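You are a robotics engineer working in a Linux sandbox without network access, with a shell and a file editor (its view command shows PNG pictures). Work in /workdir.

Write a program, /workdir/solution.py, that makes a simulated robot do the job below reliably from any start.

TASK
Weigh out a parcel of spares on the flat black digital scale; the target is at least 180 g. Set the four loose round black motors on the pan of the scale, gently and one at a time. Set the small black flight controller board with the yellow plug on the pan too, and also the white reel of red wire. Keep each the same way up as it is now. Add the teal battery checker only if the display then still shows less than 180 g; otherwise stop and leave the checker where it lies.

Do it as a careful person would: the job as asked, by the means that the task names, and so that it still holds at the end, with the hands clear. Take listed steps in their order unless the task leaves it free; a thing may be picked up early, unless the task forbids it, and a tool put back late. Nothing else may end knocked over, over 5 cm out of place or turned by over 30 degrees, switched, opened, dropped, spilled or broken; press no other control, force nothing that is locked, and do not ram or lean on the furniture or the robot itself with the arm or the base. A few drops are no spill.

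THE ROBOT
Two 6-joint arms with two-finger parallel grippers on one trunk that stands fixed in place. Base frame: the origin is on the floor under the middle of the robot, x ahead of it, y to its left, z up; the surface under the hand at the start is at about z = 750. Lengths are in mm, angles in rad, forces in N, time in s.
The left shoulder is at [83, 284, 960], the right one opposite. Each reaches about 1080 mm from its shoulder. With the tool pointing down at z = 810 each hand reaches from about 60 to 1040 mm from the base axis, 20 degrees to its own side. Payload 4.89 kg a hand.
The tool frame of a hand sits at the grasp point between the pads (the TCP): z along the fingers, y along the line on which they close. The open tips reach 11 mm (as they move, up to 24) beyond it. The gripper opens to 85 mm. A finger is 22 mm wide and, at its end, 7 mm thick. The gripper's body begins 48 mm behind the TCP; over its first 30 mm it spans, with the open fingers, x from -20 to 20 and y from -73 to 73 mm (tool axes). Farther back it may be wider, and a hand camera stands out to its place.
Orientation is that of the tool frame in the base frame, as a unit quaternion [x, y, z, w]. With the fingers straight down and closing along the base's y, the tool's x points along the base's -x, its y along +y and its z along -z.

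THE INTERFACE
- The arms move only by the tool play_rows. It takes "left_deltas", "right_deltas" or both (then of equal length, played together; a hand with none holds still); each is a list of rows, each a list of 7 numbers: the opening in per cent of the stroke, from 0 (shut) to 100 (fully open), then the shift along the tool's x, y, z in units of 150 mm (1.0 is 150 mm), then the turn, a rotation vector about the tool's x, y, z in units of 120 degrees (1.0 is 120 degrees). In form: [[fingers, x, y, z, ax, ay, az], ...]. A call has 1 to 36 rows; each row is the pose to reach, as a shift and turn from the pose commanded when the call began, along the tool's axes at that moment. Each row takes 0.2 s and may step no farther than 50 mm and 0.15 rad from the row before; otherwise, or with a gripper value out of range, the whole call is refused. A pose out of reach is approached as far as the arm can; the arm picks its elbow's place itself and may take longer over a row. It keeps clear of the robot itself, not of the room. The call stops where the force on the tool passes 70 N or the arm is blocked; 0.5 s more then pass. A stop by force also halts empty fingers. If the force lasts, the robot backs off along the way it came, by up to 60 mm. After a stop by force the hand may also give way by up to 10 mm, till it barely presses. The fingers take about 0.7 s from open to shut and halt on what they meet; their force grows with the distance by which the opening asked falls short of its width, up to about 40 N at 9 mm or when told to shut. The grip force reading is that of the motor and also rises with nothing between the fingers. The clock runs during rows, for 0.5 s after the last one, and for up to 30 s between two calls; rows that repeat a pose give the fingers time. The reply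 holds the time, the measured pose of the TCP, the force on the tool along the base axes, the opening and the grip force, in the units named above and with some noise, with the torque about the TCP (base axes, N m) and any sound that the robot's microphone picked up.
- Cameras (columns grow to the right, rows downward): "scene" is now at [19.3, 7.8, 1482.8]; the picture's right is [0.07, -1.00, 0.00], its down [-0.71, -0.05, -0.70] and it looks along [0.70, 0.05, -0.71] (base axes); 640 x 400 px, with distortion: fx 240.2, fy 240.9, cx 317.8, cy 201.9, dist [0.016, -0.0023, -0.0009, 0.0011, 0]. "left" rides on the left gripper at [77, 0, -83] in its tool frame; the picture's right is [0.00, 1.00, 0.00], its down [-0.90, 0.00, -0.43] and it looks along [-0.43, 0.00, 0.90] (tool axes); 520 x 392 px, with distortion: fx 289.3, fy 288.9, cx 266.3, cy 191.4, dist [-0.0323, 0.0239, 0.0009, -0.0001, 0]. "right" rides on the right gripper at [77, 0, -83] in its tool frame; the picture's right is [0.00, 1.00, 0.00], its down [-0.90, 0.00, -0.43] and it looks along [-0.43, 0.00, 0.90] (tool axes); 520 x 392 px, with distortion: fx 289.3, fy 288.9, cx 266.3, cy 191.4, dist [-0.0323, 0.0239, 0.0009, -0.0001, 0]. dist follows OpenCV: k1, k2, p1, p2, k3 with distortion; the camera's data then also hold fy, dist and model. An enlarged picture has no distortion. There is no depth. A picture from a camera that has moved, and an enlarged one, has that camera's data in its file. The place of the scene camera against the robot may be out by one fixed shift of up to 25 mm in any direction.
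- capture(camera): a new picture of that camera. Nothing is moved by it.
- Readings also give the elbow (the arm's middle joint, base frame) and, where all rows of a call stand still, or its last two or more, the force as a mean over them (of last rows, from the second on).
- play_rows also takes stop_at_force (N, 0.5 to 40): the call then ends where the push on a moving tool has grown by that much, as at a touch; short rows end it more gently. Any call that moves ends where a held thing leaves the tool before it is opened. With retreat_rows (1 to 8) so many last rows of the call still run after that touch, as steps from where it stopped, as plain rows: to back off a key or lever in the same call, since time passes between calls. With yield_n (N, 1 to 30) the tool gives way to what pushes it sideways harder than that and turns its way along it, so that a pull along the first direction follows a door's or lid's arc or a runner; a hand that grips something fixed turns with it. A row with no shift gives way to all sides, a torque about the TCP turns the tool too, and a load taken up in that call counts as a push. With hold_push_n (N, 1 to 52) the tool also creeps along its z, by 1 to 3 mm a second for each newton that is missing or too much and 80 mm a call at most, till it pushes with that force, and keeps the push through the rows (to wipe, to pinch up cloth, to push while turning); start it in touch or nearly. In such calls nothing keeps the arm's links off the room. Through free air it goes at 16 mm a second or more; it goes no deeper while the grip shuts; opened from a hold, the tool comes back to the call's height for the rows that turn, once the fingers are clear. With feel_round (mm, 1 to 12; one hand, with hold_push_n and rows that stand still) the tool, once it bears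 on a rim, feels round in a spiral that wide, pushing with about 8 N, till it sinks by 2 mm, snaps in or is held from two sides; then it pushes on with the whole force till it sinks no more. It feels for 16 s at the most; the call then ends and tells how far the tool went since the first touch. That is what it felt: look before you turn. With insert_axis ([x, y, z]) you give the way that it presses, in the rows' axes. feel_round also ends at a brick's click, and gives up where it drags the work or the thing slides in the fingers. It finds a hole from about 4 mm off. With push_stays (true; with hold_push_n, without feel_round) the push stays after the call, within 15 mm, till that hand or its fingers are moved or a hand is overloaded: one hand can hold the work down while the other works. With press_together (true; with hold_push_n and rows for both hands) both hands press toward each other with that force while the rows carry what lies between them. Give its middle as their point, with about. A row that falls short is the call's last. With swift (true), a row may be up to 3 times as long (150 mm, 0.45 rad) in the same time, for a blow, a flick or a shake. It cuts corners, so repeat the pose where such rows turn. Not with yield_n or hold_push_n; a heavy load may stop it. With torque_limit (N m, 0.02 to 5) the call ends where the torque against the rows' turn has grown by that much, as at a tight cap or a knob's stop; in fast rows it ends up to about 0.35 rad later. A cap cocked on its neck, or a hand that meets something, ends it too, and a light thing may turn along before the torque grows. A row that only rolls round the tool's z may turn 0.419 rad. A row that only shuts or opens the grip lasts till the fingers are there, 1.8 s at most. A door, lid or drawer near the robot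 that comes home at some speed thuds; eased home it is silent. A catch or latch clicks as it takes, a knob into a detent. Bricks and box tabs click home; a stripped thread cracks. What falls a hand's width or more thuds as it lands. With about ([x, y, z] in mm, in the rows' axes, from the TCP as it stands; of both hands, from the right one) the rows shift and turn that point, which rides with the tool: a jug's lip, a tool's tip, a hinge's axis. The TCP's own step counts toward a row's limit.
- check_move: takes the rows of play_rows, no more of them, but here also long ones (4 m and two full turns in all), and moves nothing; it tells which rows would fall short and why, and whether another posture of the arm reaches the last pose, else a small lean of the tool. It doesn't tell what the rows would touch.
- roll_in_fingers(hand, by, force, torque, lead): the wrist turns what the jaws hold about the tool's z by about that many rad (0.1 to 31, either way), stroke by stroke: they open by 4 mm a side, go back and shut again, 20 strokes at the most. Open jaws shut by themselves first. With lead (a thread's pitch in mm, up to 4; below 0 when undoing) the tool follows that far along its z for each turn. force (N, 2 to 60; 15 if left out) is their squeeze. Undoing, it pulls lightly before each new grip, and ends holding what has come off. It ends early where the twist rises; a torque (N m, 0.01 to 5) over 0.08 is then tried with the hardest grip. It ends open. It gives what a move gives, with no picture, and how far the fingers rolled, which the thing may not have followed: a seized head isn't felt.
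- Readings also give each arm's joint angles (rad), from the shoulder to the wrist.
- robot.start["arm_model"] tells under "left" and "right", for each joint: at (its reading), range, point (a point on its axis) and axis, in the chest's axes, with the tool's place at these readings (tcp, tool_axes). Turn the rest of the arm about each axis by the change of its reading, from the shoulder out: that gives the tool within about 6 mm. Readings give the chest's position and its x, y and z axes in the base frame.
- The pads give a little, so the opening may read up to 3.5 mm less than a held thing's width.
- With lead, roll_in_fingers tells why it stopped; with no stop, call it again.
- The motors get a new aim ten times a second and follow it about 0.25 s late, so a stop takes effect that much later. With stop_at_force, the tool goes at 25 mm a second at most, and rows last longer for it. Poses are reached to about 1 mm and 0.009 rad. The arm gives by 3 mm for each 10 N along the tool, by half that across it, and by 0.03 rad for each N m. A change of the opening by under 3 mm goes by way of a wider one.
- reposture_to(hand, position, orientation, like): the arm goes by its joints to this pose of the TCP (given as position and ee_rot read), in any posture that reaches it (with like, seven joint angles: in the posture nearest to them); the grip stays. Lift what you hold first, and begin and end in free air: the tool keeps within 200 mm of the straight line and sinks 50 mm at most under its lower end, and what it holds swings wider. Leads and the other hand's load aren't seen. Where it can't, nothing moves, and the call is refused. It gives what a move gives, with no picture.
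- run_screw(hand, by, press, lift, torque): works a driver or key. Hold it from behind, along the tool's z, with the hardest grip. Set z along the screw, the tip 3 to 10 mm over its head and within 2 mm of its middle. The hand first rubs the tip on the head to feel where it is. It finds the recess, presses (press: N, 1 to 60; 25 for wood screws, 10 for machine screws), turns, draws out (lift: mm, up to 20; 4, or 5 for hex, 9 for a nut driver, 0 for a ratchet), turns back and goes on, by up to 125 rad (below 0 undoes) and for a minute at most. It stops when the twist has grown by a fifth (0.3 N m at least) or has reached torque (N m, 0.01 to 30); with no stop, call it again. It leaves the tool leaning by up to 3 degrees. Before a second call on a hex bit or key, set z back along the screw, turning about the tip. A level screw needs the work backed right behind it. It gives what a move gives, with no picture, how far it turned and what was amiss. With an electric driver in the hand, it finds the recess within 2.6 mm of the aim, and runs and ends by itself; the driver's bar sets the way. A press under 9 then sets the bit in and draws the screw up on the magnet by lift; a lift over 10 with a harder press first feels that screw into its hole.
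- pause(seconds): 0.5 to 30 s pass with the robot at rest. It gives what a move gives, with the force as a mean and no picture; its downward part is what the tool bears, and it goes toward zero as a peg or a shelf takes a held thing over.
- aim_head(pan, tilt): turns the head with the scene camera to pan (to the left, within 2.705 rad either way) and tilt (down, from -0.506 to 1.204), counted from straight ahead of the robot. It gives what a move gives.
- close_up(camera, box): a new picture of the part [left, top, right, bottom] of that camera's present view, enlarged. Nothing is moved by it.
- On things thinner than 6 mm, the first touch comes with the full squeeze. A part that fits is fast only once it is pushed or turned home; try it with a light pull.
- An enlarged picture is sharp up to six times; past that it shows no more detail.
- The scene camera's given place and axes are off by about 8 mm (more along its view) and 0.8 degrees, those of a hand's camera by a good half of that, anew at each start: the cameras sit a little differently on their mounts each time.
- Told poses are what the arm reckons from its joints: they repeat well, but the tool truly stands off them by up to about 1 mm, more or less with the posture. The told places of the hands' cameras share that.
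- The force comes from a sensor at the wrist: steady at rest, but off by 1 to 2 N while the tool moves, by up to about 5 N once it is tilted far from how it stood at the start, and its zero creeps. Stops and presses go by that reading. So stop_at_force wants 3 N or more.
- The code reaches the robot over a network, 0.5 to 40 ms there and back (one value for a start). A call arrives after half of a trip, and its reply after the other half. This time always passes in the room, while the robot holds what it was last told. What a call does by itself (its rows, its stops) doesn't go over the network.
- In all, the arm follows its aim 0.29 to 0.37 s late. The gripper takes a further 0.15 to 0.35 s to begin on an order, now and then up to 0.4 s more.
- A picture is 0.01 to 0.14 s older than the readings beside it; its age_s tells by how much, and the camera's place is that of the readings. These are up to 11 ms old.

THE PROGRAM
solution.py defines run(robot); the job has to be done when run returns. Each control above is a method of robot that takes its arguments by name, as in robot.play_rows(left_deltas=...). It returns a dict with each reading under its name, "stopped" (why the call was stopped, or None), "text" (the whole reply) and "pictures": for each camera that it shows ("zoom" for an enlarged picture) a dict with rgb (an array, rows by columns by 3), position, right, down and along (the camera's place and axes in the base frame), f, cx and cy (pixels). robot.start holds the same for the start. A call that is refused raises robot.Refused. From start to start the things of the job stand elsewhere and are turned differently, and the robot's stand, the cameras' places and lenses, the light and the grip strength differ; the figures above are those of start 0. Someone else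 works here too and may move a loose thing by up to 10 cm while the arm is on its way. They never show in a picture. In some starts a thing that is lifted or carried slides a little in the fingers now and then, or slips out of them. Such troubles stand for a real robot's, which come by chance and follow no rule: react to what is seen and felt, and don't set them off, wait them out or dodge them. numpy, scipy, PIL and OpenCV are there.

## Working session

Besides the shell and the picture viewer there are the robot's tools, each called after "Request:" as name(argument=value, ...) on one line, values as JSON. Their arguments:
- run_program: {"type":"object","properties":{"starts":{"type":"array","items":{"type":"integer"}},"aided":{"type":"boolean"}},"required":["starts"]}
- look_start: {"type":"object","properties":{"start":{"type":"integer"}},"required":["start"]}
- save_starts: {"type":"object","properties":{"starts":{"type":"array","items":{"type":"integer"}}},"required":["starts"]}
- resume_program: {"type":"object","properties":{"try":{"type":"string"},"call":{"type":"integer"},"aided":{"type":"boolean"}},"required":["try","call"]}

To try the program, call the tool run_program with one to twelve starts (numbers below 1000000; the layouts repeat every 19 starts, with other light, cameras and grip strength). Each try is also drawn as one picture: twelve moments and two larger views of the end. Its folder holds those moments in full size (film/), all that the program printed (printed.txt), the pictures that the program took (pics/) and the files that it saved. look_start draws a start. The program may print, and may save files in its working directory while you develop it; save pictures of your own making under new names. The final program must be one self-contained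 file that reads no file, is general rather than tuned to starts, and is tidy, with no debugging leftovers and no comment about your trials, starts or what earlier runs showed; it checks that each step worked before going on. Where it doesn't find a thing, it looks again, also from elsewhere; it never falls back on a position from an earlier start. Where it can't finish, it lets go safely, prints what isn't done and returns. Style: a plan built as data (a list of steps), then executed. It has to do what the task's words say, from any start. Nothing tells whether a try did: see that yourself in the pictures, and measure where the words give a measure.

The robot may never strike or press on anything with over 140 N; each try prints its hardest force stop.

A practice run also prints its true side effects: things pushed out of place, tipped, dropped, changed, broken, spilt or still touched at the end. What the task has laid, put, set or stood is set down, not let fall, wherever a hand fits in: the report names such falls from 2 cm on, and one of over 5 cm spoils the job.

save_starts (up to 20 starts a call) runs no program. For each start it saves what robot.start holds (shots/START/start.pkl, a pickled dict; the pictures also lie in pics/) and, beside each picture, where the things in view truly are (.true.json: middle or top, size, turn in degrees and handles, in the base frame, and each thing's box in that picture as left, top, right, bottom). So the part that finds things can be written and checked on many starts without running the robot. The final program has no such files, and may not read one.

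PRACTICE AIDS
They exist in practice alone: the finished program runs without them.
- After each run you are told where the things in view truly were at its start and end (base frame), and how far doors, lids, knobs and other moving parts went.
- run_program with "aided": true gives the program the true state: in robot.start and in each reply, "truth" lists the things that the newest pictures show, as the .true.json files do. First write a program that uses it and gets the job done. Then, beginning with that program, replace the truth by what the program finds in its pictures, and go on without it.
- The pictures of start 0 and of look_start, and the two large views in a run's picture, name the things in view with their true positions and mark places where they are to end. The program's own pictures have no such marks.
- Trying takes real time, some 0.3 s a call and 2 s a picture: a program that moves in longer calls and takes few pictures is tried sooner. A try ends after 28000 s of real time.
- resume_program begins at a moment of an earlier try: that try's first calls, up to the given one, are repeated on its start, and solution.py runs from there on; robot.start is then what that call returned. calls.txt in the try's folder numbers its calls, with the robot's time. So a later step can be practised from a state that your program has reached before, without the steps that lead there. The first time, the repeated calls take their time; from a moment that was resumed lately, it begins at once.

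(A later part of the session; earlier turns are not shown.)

```bash
cd /workdir && cat src/a_head.py src/b_models.py src/c_vision.py
```

```text
"""Weigh out a parcel of spares: four motors, the board and the reel, and the checker only if needed.

The head camera surveys the bench, the hand cameras place each thing exactly, and the
scale's display confirms every step.  Lengths are in mm, angles in degrees.
"""
import itertools
import math
from contextlib import suppress
from dataclasses import dataclass, replace

import cv2
import numpy as np
from scipy import ndimage
from scipy.optimize import least_squares
from scipy.spatial.transform import Rotation

TARGET_GRAMS = 180
ATTEMPTS = 12
TABLE = 750.0
OVER = TABLE + 170        # height of the TCP at which an empty hand clears everything on the bench
CARRY = TABLE + 34        # height of a carried thing's underside: low, in case it slips
OPEN = 85.0
CAMERA = np.array([77.0, 0.0, -83.0])


class Failed(Exception):
    """A step did not work; the message says what was seen or felt."""


class FellShort(Failed):
    """An arm did not get all the way to a pose."""


class Lost(Failed):
    """A thing was found nowhere on the bench."""


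def unit(angle):
    return np.array([math.cos(math.radians(angle)), math.sin(math.radians(angle))])


def turned(points, angle):
    c, s = unit(angle)
    return np.asarray(points, float) @ np.array([[c, s], [-s, c]])


def wrapped(angle, period=360):
    return (angle + period / 2) % period - period / 2


def distance(a, b):
    return float(np.linalg.norm(np.subtract(a, b)))


# ---------------------------------------------------------------- what the things look like

def disc(radius, x=0.0, y=0.0):
    return np.array([radius * unit(a) for a in range(0, 360, 15)]) + (x, y)


def box(x0, y0, x1, y1, corner=0.0):
    ends = [(x1 - corner, y1 - corner), (x0 + corner, y1 - corner),
            (x0 + corner, y0 + corner), (x1 - corner, y0 + corner)]
    return np.array([end + corner * unit(90 * k + a) for k, end in enumerate(ends) for a in (0, 30, 60, 90)])


def strip(start, end, width):
    along = np.subtract(end, start)
    side = turned(along, 90) * width / 2 / np.linalg.norm(along)
    return np.array([start + side, end + side, end - side, start - side])


def inset(points, bounds):
    """How far inside a rectangle the points lie."""
    return np.minimum(points - bounds[:2], bounds[2:] - points).min(-1)


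BLACK, CASE, SILVER, WHITE = (30, 32, 38), (52, 54, 62), (160, 170, 182), (232, 236, 240)
RED, YELLOW, LCD, WOOD = (195, 50, 62), (205, 195, 85), (185, 212, 200), (168, 138, 88)


@dataclass(frozen=True, eq=False)
class Kind:
    """A sort of thing, drawn as convex prisms (colour, bottom, top, outline), lowest first."""
    name: str
    prisms: tuple
    face: float          # height of the face that it is recognised by
    period: float        # turn after which it looks the same again
    pixel: float         # mm a pixel that a search for it needs
    detail: float        # size of the marks on it
    likeness: float      # least score that counts as having found it
    marks: float = 200   # how far from its origin the marks that tell it apart reach
    width: float = 0     # between the pads
    band: tuple = ()     # heights between which the pads bear on it
    hold: float = 0      # where along its x it is gripped
    grips: tuple = ()    # ways that the camera side of the hand may face to grip it; none: any
    tilts: tuple = (0, 15, -15, 25, 35, 43)
    spots: tuple = ()    # its places (x, y, yaw) on the scale, in the order of preference

    @property
    def radius(self):
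        return max(np.linalg.norm(outline, axis=1).max() for *_, outline in self.prisms)

    @property
    def height(self):
        return max(top for _, _, top, _ in self.prisms)

    @property
    def outline(self):
        """Points spread evenly round its outside."""
        hull = cv2.convexHull(np.float32(np.vstack([outline for *_, outline in self.prisms])))[:, 0]
        hull = np.vstack([hull, hull[:1]])
        run = np.r_[0, np.cumsum(np.linalg.norm(np.diff(hull, axis=0), axis=1))]
        stops = np.linspace(0, run[-1], 20, endpoint=False)
        return np.c_[np.interp(stops, run, hull[:, 0]), np.interp(stops, run, hull[:, 1])]

    @property
    def approach_opening(self):
        return self.width + 16

    @property
    def release_opening(self):
        return self.width + 9


def motor_window(angle, inset):
    ends = [disc(1.7 - inset, 6.9, 0), disc(1.9 - inset, 10.4, 1.1), disc(1.9 - inset, 10.4, -1.1)]
    return turned(np.vstack(ends), angle)


def barrel(colour, start, end, radius):
    """Prisms for a part of a motor that lies on its side."""
    corners = [radius * unit(angle) for angle in (15, 45, 75)]
    return [(colour, 14 - high, 14 + high, box(start, -wide, end, wide)) for wide, high in corners]


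MOTOR = Kind("motor", (
    (BLACK, 0, 4, disc(12)), (BLACK, 4, 17, disc(13.9)),
    (SILVER, 17, 17, disc(13.6)), (BLACK, 17.5, 17.5, disc(13)),
    *((SILVER, 17.5, 17.5, motor_window(a, 0)) for a in range(0, 360, 40)),
    *(((42, 32, 30), 17.5, 17.5, motor_window(a, 0.7)) for a in range(0, 360, 40)),
    ((95, 88, 80), 17.5, 32, disc(2.3))),
    face=17.5, period=40, pixel=1.1, detail=2.5, likeness=0.33, width=28, band=(5, 17),
    spots=((57, 71, 0), (18, 71, 0), (-18, 71, 0), (-57, 71, 0)))
TOPPLED = Kind("toppled motor", (
    *barrel(BLACK, -10.5, -6.5, 12.3), *barrel(BLACK, -6.5, 6.5, 14.3), *barrel(SILVER, 6.5, 7, 13.6),
    (BLACK, 22, 22, box(-6.5, -12, 6, 12)), (SILVER, 12, 16, box(7, -2.3, 21.5, 2.3))),
    face=14, period=360, pixel=1.6, detail=8, likeness=0.5, width=28, band=(6, 22), hold=3, grips=(0,), tilts=(-15,))
BOARD = Kind("flight controller board", (
    ((52, 56, 62), 1, 4, turned(box(-15.7, -15.7, 15.7, 15.7, 2.5), 45)),
    (BLACK, 1, 4, box(15, -4.5, 22, 4.5)),
    (BLACK, 2, 5, strip((27, -3), (45, -7.5), 4)), (BLACK, 2, 4, strip((45, -7.5), (75, -10.5), 4)),
    (BLACK, 2, 4, strip((66, -6), (75, -7), 4)),
    (RED, 2, 5, strip((27, 1.5), (48, -3), 4.5)), (RED, 2, 4, strip((48, -3), (67, -5.5), 4)),
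    (YELLOW, 0, 5, strip((74.5, -9), (89, -11), 11)),
    ((140, 165, 195), 2, 7, box(21, -4.5, 27, 4.5)),
    *(((190, 200, 195), 3, 6, turned(box(-3, -3, 3, 3), 45) + (x, y)) for x in (-6, 6) for y in (-15, 15))),
    face=5, period=360, pixel=2.5, detail=6, likeness=0.52, marks=30, width=33, band=(1, 6), hold=-4,
    grips=(45, 135, 225, 315), spots=((-46, 26, 7), (46, 24, 187)))
REEL = Kind("wire reel", (
    (WHITE, 0, 2, disc(30)), (RED, 2, 26, disc(25)), (WHITE, 26, 28, disc(30)),
    ((90, 92, 100), 28, 28, disc(8.7))),
    face=28, period=0, pixel=3, detail=20, likeness=0.65, width=60, band=(2, 28),
    spots=((39, -18, 0), (-39, -18, 0)))
CHECKER = Kind("battery checker", (
    ((52, 140, 155), 0, 14, box(-33, -22, 33, 22, 3)), (LCD, 14, 14, box(-16, -17, 4.5, 17)),
    ((140, 185, 198), 14, 14, box(-27, -15, -24, 15)),
    (YELLOW, 14, 23, box(17, -8, 25, 8)), ((110, 100, 45), 23, 23, box(18.5, -6, 23.5, 6))),
    face=14, period=360, pixel=3, detail=15, likeness=0.6, width=44, band=(2, 14),
    grips=(0, 180), spots=((-36, -26, 0), (-36, -26, 180), (36, -26, 0), (36, -26, 180)))
HOUSING, PAN, DISPLAY = (-84, -109, 84, 109), (-73, -52, 73, 88), (-30, -98.5, 30, -73.5)
SCALE = Kind("scale", (
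    (CASE, 0, 18, box(*HOUSING, 17)), (LCD, 18, 18, box(*DISPLAY)),
    (CASE, 18, 21, disc(9, 55, -86)), ((140, 142, 148), 21, 21, disc(3, 55, -86))),
    face=18, period=360, pixel=5, detail=30, likeness=0.6)
FONT = """
    ..+###+.. ..+###... ..+####.. ..+####.. ....+##+. .#######. ..+####.. ######### ..#####.. ..+###+..
    .######+. .#####... .#######. .#######. ....###+. +###+###. .+######. +######## .###+###. .#######.
    .##...##. +#+###... +##...##+ +##...##+ ...+###+. +##...... .##+..##. ......##+ +##...##+ +##...##.
    +##...##+ +..+##... .++...##+ ......##+ ...#+##+. +##...... +##...... .....+##. +##...##+ ###...##+
    +##...##+ ...+##... ......##+ .....+##. ..##.##+. +##+##+.. +#+.+++.. ....+##.. .##+.+##. ###...###
    ##+...##+ ...+##... .....###. ...####.. .+#+.##+. ########. ########. ....##+.. ..#####.. +##...###
    ##+...##+ ...+##... ...+###.. ...+###+. .#+..##+. +++...##+ ###+.+##+ ...+##... .##++###. .########
    +##...##+ ...+##... ..+##+... ......##+ ##+..##+. ......+## +##...### ...##+... ###...### ..+##++##
    +##...##+ ...+##... .+##+.... .+....+## ######### ......+## +##...+## ..+##.... ##+...+## ......##+
    .##...##. ...+##... .##+..... ###...### +++++###+ ##+...##+ .##+..##+ ..+##.... ###...### .##..+##.
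    .+#####+. +#######+ ######### .#######+ .....##+. +#######. .+######. ..###.... +###+###+ .######+.
    ..+###+.. +#######+ ######### ..#####.. .....##+. ..####+.. ..+####.. ..###.... ..#####.. ..####+..
""".split()
DIGITS = np.array([[[".+#".index(ink) for ink in row] for row in FONT[digit::10]] for digit in range(10)], np.float32)


@dataclass(frozen=True, eq=False)
class Thing:
    kind: Kind
    xy: np.ndarray
    yaw: float = 0.0
    base: float = TABLE
    score: float = 1.0

    @property
    def top(self):
        return self.base + self.kind.face

    def to_world(self, points):
        return self.xy + turned(points, self.yaw)

    def to_local(self, points):
        return turned(np.subtract(points, self.xy), -self.yaw)




# ---------------------------------------------------------------- seeing

class Picture:
    """A picture and its camera."""

    def __init__(self, data):
        self.rgb = np.ascontiguousarray(data["rgb"])
        self.position = np.array(data["position"], float)
        self.axes = np.array([data["right"], data["down"], data["along"]], float).T
        self.focal = np.array([data["f"], data.get("fy", data["f"])], float)
        self.centre = np.array([data["cx"], data["cy"]], float)
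        self.dist = np.array(data.get("dist", np.zeros(5)), float)
        self.size = np.array(self.rgb.shape[1::-1])
        self.clear = np.pad(np.ones(self.size[::-1] - 2, np.uint8), 1)

    def correct(self, error):
        """Allow for the camera's own shift (mm) and turn (rad) on its mount."""
        self.position = self.position + self.axes @ error[:3]
        self.axes = self.axes @ Rotation.from_rotvec(error[3:]).as_matrix()

    def blank(self, points):
        """Leave out what a convex thing with these corners hides."""
        cv2.fillConvexPoly(self.clear, cv2.convexHull(self.pixels(points[:, :2], points[:, 2]).astype(np.int32)), 0)

    def pixels(self, xy, z):
        xy = np.asarray(xy, float)
        local = (np.concatenate([xy, np.broadcast_to(z, xy.shape[:-1])[..., None]], -1) - self.position) @ self.axes
        x, y = (np.clip(local[..., k] / np.maximum(local[..., 2], 1), -5, 5) for k in (0, 1))
        k1, k2, p1, p2, k3 = self.dist
        r2 = np.minimum(x * x + y * y, np.sum((0.55 * self.size / self.focal) ** 2))
        radial = 1 + r2 * (k1 + r2 * (k2 + r2 * k3))
        u = x * radial + 2 * p1 * x * y + p2 * (r2 + 2 * x * x)
        v = y * radial + 2 * p2 * x * y + p1 * (r2 + 2 * y * y)
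        return np.stack([u, v], -1) * self.focal + self.centre

    def box_round(self, xy, z):
        """The part of the picture that holds these points, or None where it shows none of it."""
        uv = self.pixels(xy, z)
        low, high = np.maximum(uv.min(0), 0).astype(int), np.minimum(uv.max(0), self.size).astype(int)
        return [*low.tolist(), *high.tolist()] if (high - low).min() > 12 else None


def grid(centre, half, pixel, yaw=0.0):
    """Places of the cells of a square map; columns run along its x, rows along its y."""
    steps = np.arange(-round(half / pixel), round(half / pixel) + 1) * pixel
    return centre + turned(np.stack(np.meshgrid(steps, steps), -1), yaw)


def grown(mask, cells):
    return cv2.dilate(mask.astype(np.uint8), cv2.getStructuringElement(cv2.MORPH_ELLIPSE, (2 * cells + 1,) * 2)) > 0


def top_view(pictures, cells, z):
    """The plane at height z as the pictures (taken from one place) show it, and which cells they cover."""
    pixel = distance(cells[0, 0], cells[0, 1])
    total, weights = np.zeros((*cells.shape[:2], 3), np.float32), np.zeros(cells.shape[:2], np.float32)
    for picture in pictures:
        u, v = np.moveaxis(picture.pixels(cells, z).astype(np.float32), -1, 0)
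        border = cv2.distanceTransform(picture.clear, cv2.DIST_L2, 3)
        weight = np.minimum(cv2.remap(border, u, v, cv2.INTER_NEAREST), 30) * (picture.focal[0] / 300) ** 4
        if weight.any():
            shrink = picture.focal[0] * pixel / distance((*cells[weight > 0].mean(0), z), picture.position)
            source = cv2.GaussianBlur(picture.rgb, (0, 0), 0.35 * shrink) if shrink > 1.3 else picture.rgb
            total += weight[..., None] * cv2.remap(source, u, v, cv2.INTER_LINEAR)
            weights += weight
    seen = weights > 0
    total[seen] /= weights[seen][:, None]
    total[~seen] = np.median(total[seen], axis=0) if seen.any() else WOOD
    return total, seen


def features(colours, detail):
    """Local contrast and two tints for each cell: what is left of a view under any light and shade."""
    red, green, blue = np.moveaxis(colours.astype(np.float32), -1, 0)
    total = red + green + blue + 60
    light = np.log(total)
    return np.dstack([light - cv2.GaussianBlur(light, (0, 0), detail),
                      2.5 * (red - blue) / total, 3 * (red + blue - 2 * green) / total])


def drawing(thing, eye, pixel, ground):
    """The thing as a top view at the height of its face would show it: colours, mask, cell of its origin."""
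    kind, fine = thing.kind, math.ceil(pixel / thing.kind.detail * 16)
    face = thing.base + kind.face

    def seen_at(outline, z):
        return ((thing.to_world(outline) - eye[:2]) * (eye[2] - face) / (eye[2] - thing.base - z)
                + eye[:2] - thing.xy) / pixel

    hulls = [np.vstack([seen_at(outline, bottom), seen_at(outline, top)]) for _, bottom, top, outline in kind.prisms]
    corner = np.floor(np.vstack(hulls).min(0) - 5).astype(int)
    size = np.ceil(np.vstack(hulls).max(0) + 6).astype(int) - corner
    canvas = np.full((size[1] * fine, size[0] * fine, 4), (*ground, 0), np.uint8)
    for (colour, *_), hull in zip(kind.prisms, hulls):
        points = np.round(((hull - corner + 0.5) * fine - 0.5) * 8).astype(np.int32)
        cv2.fillConvexPoly(canvas, cv2.convexHull(points), (*colour, 255), cv2.LINE_8, 3)
    canvas = cv2.resize(canvas, tuple(size), interpolation=cv2.INTER_AREA).astype(np.float32)
    return cv2.GaussianBlur(canvas[..., :3], (0, 0), 0.7), canvas[..., 3] > 127, -corner


def correlation(view, template, mask):
    scores = cv2.matchTemplate(view, template, cv2.TM_CCOEFF_NORMED, mask=mask.astype(np.uint8))
    return np.where((scores > 0) & (scores <= 1), scores, 0)


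def refine(pictures, guess):
    """The best fit near a guess, scored both by its outline against the ground and by its own marks."""
    kind, eye = guess.kind, pictures[0].position
    pixel, slack = kind.pixel / 3, 9
    step = math.degrees(pixel / kind.radius)
    cells = grid(guess.xy, 1.15 * kind.radius + 1.3 * kind.height + (slack + 8) * pixel, pixel)
    colours, seen = top_view(pictures, cells, guess.base + kind.face)
    view = features(colours, kind.detail / pixel)

    def fit(yaw):
        trial = replace(guess, yaw=yaw, score=0.0)
        _, mask, origin = drawing(trial, eye, pixel, WOOD)
        (left, top), (rows, columns) = len(cells) // 2 - origin, mask.shape
        if min(left, top) < slack or max(left + columns, top + rows) + slack > len(cells):
            return trial
        under = np.s_[top:top + rows, left:left + columns]
        local = trial.to_local(cells[under])
        usable = seen[under] & ~((inset(local, PAN) > -6) & (kind is SCALE))
        marks = ~grown(~mask, 2) & (np.linalg.norm(local, axis=-1) < kind.marks)
        if seen[under][marks].mean() < 0.85:
            return trial
        ground = np.median(colours[under][grown(mask, 5) & ~grown(mask, 3)], axis=0)
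        template = features(drawing(trial, eye, pixel, ground)[0], kind.detail / pixel)
        window = view[top - slack:top + rows + slack, left - slack:left + columns + slack]
        scores = correlation(window, template, usable & grown(mask, 5)) * correlation(window, template, usable & marks)
        _, score, _, at = cv2.minMaxLoc(cv2.resize(scores, None, fx=5, fy=5, interpolation=cv2.INTER_CUBIC))
        return replace(trial, xy=guess.xy + ((np.array(at) - 2) / 5 - slack) * pixel, score=math.sqrt(score))

    best = fit(guess.yaw)
    for turn in (6 * step, 6 * step, 3 * step, 1.5 * step, 0.7 * step) if kind.period else ():
        best = max(best, fit(best.yaw - turn), fit(best.yaw + turn), key=lambda thing: thing.score)
    return best


def best_first(things):
    """The fits in the order of their scores, without those that overlap a better one."""
    kept = []
    for thing in sorted(things, key=lambda thing: -thing.score):
        if all(distance(thing.xy, other.xy) > 1.4 * thing.kind.radius for other in kept):
            kept.append(thing)
    return kept


def search(pictures, kind, centre, half, base=TABLE, tries=4):
    """Fits of a kind that stand on the level `base` within a square, best first."""
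    cells = grid(centre, half + 1.2 * kind.radius, kind.pixel)
    colours, seen = top_view(pictures, cells, base + kind.face)
    view = features(colours, kind.detail / kind.pixel)
    ground = WOOD if base == TABLE else CASE
    yaws = np.arange(0, kind.period or 1, min(10.0, math.degrees(5 * kind.pixel / kind.radius)))
    fits = []
    for yaw in yaws:
        sample = Thing(kind, np.array(centre), yaw, base)
        colours, mask, (x, y) = drawing(sample, pictures[0].position, kind.pixel, ground)
        padded = cv2.copyMakeBorder(view, y, len(mask) - 1 - y, x, len(mask[0]) - 1 - x, cv2.BORDER_REPLICATE)
        fits.append(correlation(padded, features(colours, kind.detail / kind.pixel), grown(mask, 2)))
    scores, best_yaw = np.max(fits, axis=0), yaws[np.argmax(fits, axis=0)]
    scores[~seen | (np.abs(cells - centre).max(-1) > half)] = 0
    found = []
    for _ in range(tries):
        at = np.unravel_index(scores.argmax(), scores.shape)
        if scores[at] < 0.2:
            break
        found.append(refine(pictures, Thing(kind, cells[at], best_yaw[at], base)))
        scores[np.linalg.norm(cells - cells[at], axis=-1) < max(20, kind.radius / 2)] = 0
    return best_first(found)


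def camera_error(pictures, centre):
    """How a hand camera sits on its mount: the error that makes its rays to the same details meet."""
    cells = grid(centre, 220, 0.8)
    sift, details = cv2.SIFT_create(contrastThreshold=0.015), []
    for picture in pictures:
        colours, seen = top_view([picture], cells, TABLE + 10)
        gray = cv2.cvtColor(colours.astype(np.uint8), cv2.COLOR_RGB2GRAY)
        points, marks = sift.detectAndCompute(gray, seen.astype(np.uint8))
        if len(points) < 10:
            raise Failed("a hand camera shows too little detail")
        details.append((cells[0, 0] + 0.8 * np.array([point.pt for point in points]), marks))
    views, places = [], []
    for a, b in itertools.combinations(range(len(pictures)), 2):
        for best, second in cv2.BFMatcher().knnMatch(details[a][1], details[b][1], k=2):
            pair = details[a][0][best.queryIdx], details[b][0][best.trainIdx]
            if best.distance < 0.8 * second.distance and distance(*pair) < 35:
                views.append((a, b))
                places.append([(*xy, TABLE + 10) for xy in pair])
    if len(views) < 40:
        raise Failed("the views of a hand camera have too little in common")
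    axes = np.array([picture.axes for picture in pictures])[np.array(views)]
    eyes = np.array([picture.position for picture in pictures])[np.array(views)]
    rays = np.einsum("nkji,nkj->nki", axes, np.array(places) - eyes)

    def misses(error):
        ways = np.einsum("nkij,nkj->nki", axes @ Rotation.from_rotvec(error[3:]).as_matrix(), rays)
        starts, across = eyes + axes @ error[:3], np.cross(ways[:, 0], ways[:, 1])
        gaps = ((starts[:, 1] - starts[:, 0]) * across).sum(1) / np.linalg.norm(across, axis=1)
        return np.r_[gaps, 0.02 * error[:3], 10 * error[3:]]

    error = np.zeros(6)
    for spread in (3, 0.4):
        error = least_squares(misses, error, loss="cauchy", f_scale=spread, x_scale=[1] * 3 + [0.002] * 3).x
    if np.median(np.abs(misses(error))) > 0.6:
        raise Failed("the views of a hand camera do not agree")
    return error


def glyphs(pictures, scale):
    """The dark signs on the scale's display from left to right, each shrunk to the size of DIGITS."""
    cells = grid(scale.to_world(np.mean(box(*DISPLAY), axis=0)), 36, 0.2, scale.yaw)[270:90:-1]
    gray = top_view(pictures, cells, scale.top)[0].mean(-1).astype(np.uint8)
    lit = cv2.threshold(cv2.GaussianBlur(gray, (0, 0), 1), 0, 1, cv2.THRESH_OTSU)[1]
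    window = np.zeros_like(lit)
    for outline in cv2.findContours(lit, cv2.RETR_EXTERNAL, cv2.CHAIN_APPROX_SIMPLE)[0]:
        if 0.88 < cv2.contourArea(outline) * 0.2 ** 2 / cv2.contourArea(np.float32(box(*DISPLAY))) < 1.15:
            cv2.fillConvexPoly(window, cv2.convexHull(outline), 1)
    _, labels, boxes, _ = cv2.connectedComponentsWithStats((~grown(window == 0, 4) & (lit == 0)).astype(np.uint8))
    signs = []
    for label in np.argsort(boxes[1:, 0]) + 1:
        left, top, width, height, area = boxes[label]
        if area > 100:
            size = max(int(width), round(0.72 * height)), int(height)
            middle = left + (width - 1) / 2, top + (height - 1) / 2
            sign = cv2.getRectSubPix((labels == label).astype(np.float32), size, middle)
            signs.append(cv2.resize(sign, DIGITS.shape[:0:-1], interpolation=cv2.INTER_AREA))
    return signs


def read_display(pictures, scale):
    """The grams shown, or None unless every sign before the unit is clearly a digit."""
    fits = [[correlation(sign, digit, np.ones(digit.shape)).item() for digit in DIGITS]
            for sign in glyphs(pictures, scale)]
    if len(fits) < 2 or np.max(fits[:-1], axis=1).min() < 0.8:
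        return None
    return int("".join(map(str, np.argmax(fits[:-1], axis=1))))
```

```bash
cd /workdir && cat src/d_terrain.py src/e_arm.py src/f_plan.py
```

```text
# ---------------------------------------------------------------- free space

def bare_bench(picture):
    """The pixels that show the wood of the bench."""
    red, green, blue = np.moveaxis(cv2.GaussianBlur(picture.rgb, (0, 0), 1).astype(np.float32), -1, 0)
    total = red + green + blue + 20
    warm, greenish = (red - blue) / total, (2 * green - red - blue) / total
    likely = (warm > 0.05) & (warm < 0.3) & (greenish > -0.03) & (greenish < 0.13)
    if likely.mean() < 0.02:
        return np.zeros_like(likely)
    usual_warm, usual_green = np.median(warm[likely]), np.median(greenish[likely])
    bare = (warm > 0.5 * usual_warm) & (warm < usual_warm + 0.09) & (np.abs(greenish - usual_green) < 0.055)
    return ~grown(~(bare & (picture.clear > 0)), 2)


class Terrain:
    """Where clutter may stand: a place is free once a picture has shown bare bench behind it."""
    CELL, LAYER, LAYERS = 2.5, 7, 11

    def __init__(self):
        self.cells = grid((600, 0), 700, self.CELL)
        self.free = np.zeros((self.LAYERS, *self.cells.shape[:2]), bool)
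        self.covered = np.zeros(self.free.shape, np.int16)   # how many pictures show something there or behind
        self.once_bare = self.free[0].copy()

    def carve(self, picture):
        bare = bare_bench(picture)
        if not bare.any():
            return
        hull = cv2.fillConvexPoly(np.zeros(bare.shape, np.uint8), cv2.convexHull(cv2.findNonZero(np.uint8(bare))), 1)
        bench = ~grown((hull & picture.clear) == 0, 14)
        near = np.abs(self.cells - picture.position[:2]).max(-1) < 450
        for layer in range(self.LAYERS):
            unknown = near & ~self.free[layer]
            uv = picture.pixels(self.cells[unknown], TABLE + layer * self.LAYER)
            u, v = np.clip(np.round(uv), 0, picture.size - 1).astype(int).T
            self.free[layer][unknown] = bare[v, u]
            self.covered[layer][unknown] += bench[v, u]
        self.once_bare |= self.free[0]

    def was_bare(self, xy):
        column, row = self.index(xy)
        return self.once_bare[row, column]

    def doubt(self, picture, xy, radius):
        """Forget that the bench was bare round a place, as far as a new picture shows it: things get moved."""
        near = np.linalg.norm(self.cells - xy, axis=-1) < radius
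        u, v = np.clip(np.round(picture.pixels(self.cells[near], TABLE)), 0, picture.size - 1).astype(int).T
        self.free[:3, near] &= grown(picture.clear == 0, 12)[v, u]

    def clutter(self):
        """How high things may stand in each cell; one that hangs over bare bench must have been seen twice."""
        heights, solid = np.zeros(self.cells.shape[:2], np.uint8), True
        for layer in range(self.LAYERS):
            solid = ~self.free[layer] & (solid | (self.covered[layer] >= 2))
            heights[solid] = (layer + 1) * self.LAYER
        return heights

    def index(self, xy):
        """Columns and rows of the cells that these places lie in."""
        return np.clip(np.round((xy - self.cells[0, 0]) / self.CELL), 0, len(self.cells) - 1).astype(np.int32)

    def heights(self, thing):
        """How high over the bench a known thing stands in each cell."""
        heights = np.zeros(self.cells.shape[:2], np.uint8)
        for _, _, top, outline in sorted(thing.kind.prisms, key=lambda prism: prism[2]):
            corners = cv2.convexHull(self.index(thing.to_world(outline)))
            cv2.fillConvexPoly(heights, corners, math.ceil(thing.base + top - TABLE))
        return heights


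class Room:
    """The room that there is for the hand and a thing to be taken, given the terrain and the scale's load."""
    STEP = 3

    def __init__(self, terrain, scale, load, thing):
        self.index = terrain.index
        heights, housing, own = terrain.clutter(), terrain.heights(scale), terrain.heights(thing)
        bare = cv2.morphologyEx(np.uint8(terrain.free[0]), cv2.MORPH_OPEN, np.ones((3, 3))) | (housing > 0)
        bench = cv2.morphologyEx(bare, cv2.MORPH_CLOSE, np.ones((81, 81))) > 0
        heights[~bench | grown(housing, 2) | grown(own, 3)] = 0
        heights *= ndimage.binary_propagation((heights > 0) & ~grown(own, 8), mask=heights > 0)   # drops its shadow
        others = [terrain.heights(other) for other in load if distance(other.xy, thing.xy) > 10]
        heights = np.max([heights, housing, *others], axis=0)
        self.hazards = 2 * grown(~bench, 10) + grown(heights > housing, 2)
        levels = range(0, heights.max() + self.STEP, self.STEP)
        gaps = [cv2.distanceTransform(np.uint8(heights <= level), cv2.DIST_L2, 5) for level in levels]
        self.gaps = terrain.CELL * np.minimum(gaps, 100)

    def clearance(self, xy, z):
        """The least level distance from a set of points (last axis) to anything that is higher than they are."""
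        column, row = np.moveaxis(self.index(xy), -1, 0)
        level = np.clip((z - TABLE + 0.5) // self.STEP, 0, len(self.gaps) - 1).astype(int)
        return self.gaps[level, row, column].min(-1)

    def hazard(self, xy):
        """How bad a slip would be for a set of points (last axis): over clutter, or near the edge of the bench."""
        column, row = np.moveaxis(self.index(xy), -1, 0)
        return self.hazards[row, column].mean(-1)


# ---------------------------------------------------------------- moving
# A pose is (x, y, z, roll, tilt): the tool rolled about the vertical, its fingers leaning by
# `tilt` toward the camera's side, which faces the robot at roll 0.

def tool_axes(roll, tilt):
    return Rotation.from_euler("ZY", [roll, 180 + tilt], degrees=True).as_matrix()


def at_height(pose, z):
    return np.array([pose[0], pose[1], z, pose[3], pose[4]])


def tip_reach(opening):
    """How far the fingertips, which swing on links, stand beyond the TCP."""
    return 24 - 57.15 + math.sqrt(57.15 ** 2 - (opening / 2 - 6.2) ** 2)


def slab(z, x0, x1, y0, y1):
    return np.array([(x, y, z) for x in np.linspace(x0, x1, 3) for y in (y0, y1)])


def finger_parts(opening):
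    """Convex sets of points, in tool axes, that hold the pads and their links."""
    half, tip = opening / 2, tip_reach(opening)
    root = slab(tip - 18, -11, 11, half, half + 10)
    pad = np.vstack([slab(tip, -11, 11, half, half + 8), root])
    link = np.vstack([root, slab(tip - 33, -15, 15, half - 2, half + 23), slab(tip - 48, -19, 19, half - 10, half + 34)])
    return [part * (1, side, 1) for part in (pad, link) for side in (1, -1)]


def hand_points(opening):
    """Points on the fingers, body and camera of a hand, in tool axes."""
    return np.vstack([*finger_parts(opening), slab(-48, -20, 20, -73, 73), slab(-48, -20, 20, -25, 25),
                      slab(-90, -40, 40, -40, 40), slab(-62, 55, 100, -22, 22)])


class Arm:
    """One arm with its gripper and camera."""

    def __init__(self, robot, side):
        self.robot, self.side, self.reply = robot, side, robot.start
        self.sign = 1 if side == "left" else -1
        self.shoulder = np.array([60, 420 * self.sign])
        self.opening = OPEN
        self.camera_error = None
        self.blocked = []        # grips that this arm could not get into or away from
        self.axes = self.measured_axes()     # as last commanded
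        self.pose = self.measured_pose(roll=0)

    def reading(self, name):
        return np.array(self.reply[f"{self.side}_{name}"], float)

    def measured_axes(self):
        return Rotation.from_quat(self.reading("ee_rot")).as_matrix()

    def measured_pose(self, roll):
        """The pose that the readings give, its roll counted from the given one."""
        axes = self.measured_axes()
        roll += wrapped(math.degrees(math.atan2(-axes[0, 1], axes[1, 1])) - roll)
        return np.array([*self.reading("position"), roll, math.degrees(math.asin(axes[2, 0]))])

    def deltas(self, poses):
        shifts = (np.array(poses)[:, :3] - self.reading("position")) @ self.axes
        turns = [Rotation.from_matrix(self.axes.T @ tool_axes(*pose[3:])).as_rotvec(degrees=True) for pose in poses]
        rows = np.c_[np.full(len(poses), self.opening / OPEN * 100), shifts / 150, np.array(turns) / 120]
        return {f"{self.side}_deltas": rows.tolist()}

    def reaches(self, goals):
        poses = [self.pose]
        for goal in goals:
            parts = 1 + int(abs(goal[3] - poses[-1][3]) // 60)
            poses.extend(np.linspace(poses[-1], goal, parts + 1)[1:])
        try:
            return "fall short" not in self.robot.check_move(**self.deltas(poses[1:]))["text"]
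        except self.robot.Refused:
            return False

    def way_to(self, goal, *then):
        """Poses that lead over the clutter to a goal from which `then` can be followed, or None.

        Where the hand cannot turn on the straight way, it turns half way out from the body.
        """
        rise, over = at_height(self.pose, max(self.pose[2], OVER)), at_height(goal, max(goal[2], OVER))
        middle = [550, np.clip(goal[1], -300, 300), OVER + 40]
        for detour in ([], [np.r_[middle, self.pose[3:]], np.r_[middle, goal[3:]]]):
            way = [rise, *detour, over, goal]
            if self.reaches([*way, *then]):
                return way
        return None

    def play(self, poses, **options):
        """Play the poses as rows; tells why they were stopped, or None."""
        for first in range(0, len(poses), 36):
            start, part = self.pose, poses[first:first + 36]
            try:
                self.reply = self.robot.play_rows(**self.deltas(part), **options)
            except self.robot.Refused as refusal:
                raise Failed(f"a move was refused: {refusal}") from refusal
            stopped, position = self.reply["stopped"] or "", self.reading("position")
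            nearest = min([*part[::-1], start], key=lambda pose: distance(pose[:3], position))
            measured = self.measured_pose(nearest[3])
            self.pose = at_height(part[-1], position[2] if stopped else part[-1][2])
            astray = distance(measured[:3], self.pose[:3]) > 4 or distance(measured[3:], self.pose[3:]) > 2.5
            if astray or "now the measured one" in stopped:
                self.pose, self.axes = measured, self.measured_axes()
            else:
                self.axes = tool_axes(*self.pose[3:])
            if stopped:
                return stopped
            if astray:
                raise FellShort(f"the {self.side} arm fell short of a pose")
        return None

    def move(self, *goals, speed=220):
        """Go through the goals in straight lines, easing in and out of each."""
        for goal in goals:
            step = goal - self.pose
            if np.abs(step).max() > 0.05:
                count = math.ceil(max(np.linalg.norm(step[:3]) / (0.2 * speed), np.linalg.norm(step[3:]) / 7.5))
                pace = np.convolve(np.ones(count), (1, 1, 1, 0))
                stopped = self.play(self.pose + np.outer(np.cumsum(pace) / pace.sum(), step))
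                if stopped:
                    raise Failed(f"the {self.side} arm was stopped: {stopped}")

    def travel(self, way, opening=OPEN):
        """Follow a way with an empty hand; the opening changes only once the hand has risen."""
        if way[0][2] > self.pose[2] + 1:
            self.move(way[0])
        self.opening = opening
        self.move(*way[1:])

    def go_to(self, choices):
        """Go to, or close to, the first of the poses that is in reach; tells whether there was one."""
        for way in filter(None, map(self.way_to, choices)):
            with suppress(FellShort):
                self.travel(way)
            if distance(self.pose, way[-1]) < 25:
                return True
        return False

    def lower(self, z, speed, force):
        """Go straight down to z or to a touch; tells whether there was a touch."""
        count = max(1, math.ceil((self.pose[2] - z) / (0.2 * speed)))
        stopped = self.play(np.linspace(self.pose, at_height(self.pose, z), count + 1)[1:], stop_at_force=force)
        if stopped and "as much as was asked" not in stopped:
            raise Failed(f"the {self.side} arm was stopped: {stopped}")
        return bool(stopped)

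    def set_fingers(self, opening):
        self.opening = opening
        with suppress(FellShort):
            self.play([self.pose] * 4)

    def holds(self):
        return self.opening == 0 and self.reading("gripper_width") > 3

    def park(self):
        home = np.array([400, 450 * self.sign, TABLE + 270, 0, 0])
        if distance(self.pose, home) > 1 and not self.go_to([home]):
            raise Failed(f"the {self.side} arm has no way to its resting place")

    def picture(self, data):
        picture = Picture(data)
        if self.camera_error is not None:
            picture.correct(self.camera_error)
        for part in finger_parts(self.opening):
            picture.blank(self.pose[:3] + part @ self.axes.T)
        return picture

    def look(self):
        return self.picture(self.robot.capture(camera=self.side)["pictures"][self.side])

    def look_closer(self, picture, xy, z):
        """The picture and, as far as it shows these points, an enlarged one of them."""
        part = picture.box_round(xy, z)
        if part is None:
            return [picture]
        return [picture, self.picture(self.robot.close_up(camera=self.side, box=part)["pictures"]["zoom"])]


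def viewpoint(xy, roll, tilt, away=285):
    """The pose from which the hand camera sees a place on the bench, clear of the fingers."""
    return np.r_[(*xy, TABLE) - tool_axes(roll, tilt) @ (CAMERA + away * np.array([-0.3, 0, 0.954])), roll, tilt]


# ---------------------------------------------------------------- choosing a grip, a spot and a route

@dataclass(frozen=True)
class Transfer:
    approach: list       # poses that end over the thing
    grip: np.ndarray
    route: list          # poses from over the thing to over its spot
    rest: np.ndarray     # pose in which it stands on the pan


def crowding(clearance, wanted):
    return np.maximum(wanted - clearance, 0) ** 2


def grip_pose(thing, roll, tilt):
    """The pose in which the part of the pads that bears on the thing is centred on it."""
    kind, lean = thing.kind, math.radians(max(abs(tilt), 0.1))
    side = -1 if tilt < 0 else 1
    toward, rise = unit(roll + 180) * side, (kind.band[1] - kind.band[0]) / 2
    behind = rise * math.tan(lean)
    ahead = min(rise / math.tan(lean), 22 / math.cos(lean) - behind)
    corner = thing.xy + toward * (kind.hold * unit(thing.yaw) @ toward - (ahead - behind) / 2)
    tip = tool_axes(roll, tilt) @ (-11 * side, 0, tip_reach(kind.width))
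    return np.r_[(*corner, thing.base + kind.band[0]) - tip, roll, tilt]


def grips(room, thing, blocked):
    """Poses to grip the thing in; upright ones that leave the fingers room come first, blocked ones last."""
    rolls = [wrapped(thing.yaw + way - 180) + lap for way in thing.kind.grips for lap in (-360, 0, 360)]
    hand, rated = hand_points(thing.kind.approach_opening), []
    for roll, tilt in itertools.product(rolls or range(-180, 181, 20), thing.kind.tilts):
        if abs(roll) < 235:
            pose = grip_pose(thing, roll, tilt)
            points = pose[:3] + hand @ tool_axes(roll, tilt).T
            clearance = room.clearance(points[:, :2], points[:, 2])
            cost = crowding(clearance, 10) + 0.03 * crowding(clearance, 25) + 0.6 * abs(tilt) + 0.03 * abs(roll)
            cost += 200 * sum(distance(pose[:2], bad[:2]) < 15 and abs(wrapped(roll - bad[3], 180)) < 35 for bad in blocked)
            rated.append((cost, pose))
    return [pose for _, pose in sorted(rated, key=lambda entry: entry[0])]


def as_carried(thing, grip):
    """The thing and its grip as they travel: a toppled motor is swung up so far that it stands when let go."""
    if thing.kind is not TOPPLED:
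        return thing, grip
    to_centre = (np.r_[thing.xy, thing.top] - grip[:3]) @ tool_axes(*grip[3:])
    centre = np.r_[thing.to_world((7, 0)), thing.base + 15]
    return replace(thing, kind=MOTOR), np.r_[centre - tool_axes(grip[3], 45) @ to_centre, grip[3], 45]


def carried_points(thing, grip):
    """Points of the held thing's underside and of the hand, from the TCP along the base axes."""
    under = [(*(xy - grip[:2]), thing.base - grip[2]) for xy in thing.to_world(thing.kind.outline)]
    return np.array(under), hand_points(thing.kind.release_opening) @ tool_axes(*grip[3:]).T


def spots(room, scale, thing, grip):
    """For each turn of the hand, the cost and the pose of the best place for the thing on the pan."""
    kind = thing.kind
    under, hand = carried_points(thing, grip)
    points = np.vstack([under, hand])
    z = grip[2] - thing.base + scale.top
    places = grid(np.mean(box(*PAN), axis=0) + 1, 60, 2).reshape(-1, 2)
    if kind.grips:
        rolls = [grip[3] + wrapped(scale.yaw + kind.spots[0][2] - thing.yaw) + turn for turn in range(-540, 541, 90)]
    else:
        rolls = [grip[3], *(scale.yaw + np.arange(-180, 181, 30))]
    rated = []
    for roll in (roll for roll in rolls if abs(roll) < 200):
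        turn = roll - grip[3]
        tcps = scale.to_world(places) + turned(grip[:2] - thing.xy, turn)
        xy = tcps[:, None] + turned(points[:, :2], turn)
        askew = [abs(wrapped(thing.yaw + turn - scale.yaw - yaw)) if kind.grips else 0 for *_, yaw in kind.spots]
        costs = np.min([np.linalg.norm(places - spot[:2], axis=1) + 0.2 * askew[rank] + 4 * rank
                        for rank, spot in enumerate(kind.spots)], axis=0)
        costs += 10 * crowding(room.clearance(xy, z + points[:, 2]), 5.5) + 0.03 * abs(turn)
        costs += 10 * crowding(inset(scale.to_local(xy[:, :len(under)]), PAN).min(1), 2.5)
        rated.append((costs.min(), np.r_[tcps[costs.argmin()], z, roll, grip[4]]))
    return sorted((entry for entry in rated if entry[0] < 300), key=lambda entry: entry[0])


def routes(room, thing, grip, rest):
    """Costs and poses of low routes with one bend, turning before the bend, all along, or after it."""
    under, hand = carried_points(thing, grip)
    points = np.vstack([under - (0, 0, 6), hand])
    bends = grid((grip[:2] + rest[:2]) / 2, 200, 25).reshape(-1, 1, 2)
    along = np.linspace(0, 1, 24)[:, None]
    tcps = np.concatenate([grip[:2] + (bends - grip[:2]) * along, bends + (rest[:2] - bends) * along], axis=1)
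    lengths = np.linalg.norm(np.diff(tcps, axis=1), axis=-1).sum(1)
    rated = []
    for share in (0, 0.5, 1):
        turn = rest[3] - grip[3]
        turns = turn * np.r_[share * along[:, 0], share + (1 - share) * along[:, 0]]
        xy = tcps[:, :, None] + np.array([turned(points[:, :2], angle) for angle in turns])
        exposure = 0.05 * lengths + 3 * room.hazard(xy[:, :, :len(under)]).sum(1)
        options = []
        for lift in (0, 10, 24, 40, 56):
            z = grip[2] - thing.base + CARRY + lift
            crowded = crowding(room.clearance(xy, z + points[:, 2]), 10)
            costs = exposure + 2 * lift + 0.5 * crowded.sum(1)
            bend = np.r_[bends[costs.argmin(), 0], z, grip[3] + share * turn, grip[4]]
            options.append((costs.min(), [at_height(grip, z), bend, at_height(rest, z)]))
        rated.append(min(options, key=lambda entry: entry[0]))
    return rated


def plan_transfer(arm, room, scale, thing):
    """The best way for this arm to take the thing to the pan that is in reach all along, or None."""
    outward = np.r_[8 * (thing.xy - arm.shoulder) / distance(thing.xy, arm.shoulder), -4, 0, 0]
    for grip in grips(room, thing, arm.blocked):
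        hover = at_height(grip, grip[2] + 45)
        approach = arm.way_to(hover, grip + outward, grip - outward * (1, 1, -1, 0, 0))
        if approach is None:
            continue
        carried = as_carried(thing, grip)
        options = [(spot_cost + route_cost, route, rest) for spot_cost, rest in spots(room, scale, *carried)[:4]
                   for route_cost, route in routes(room, *carried, rest)]
        for _, route, rest in sorted(options, key=lambda option: option[0]):
            if arm.reaches([*approach, grip, *route, rest, at_height(rest, OVER)]):
                return Transfer(approach, grip, route, rest)
    return None
```

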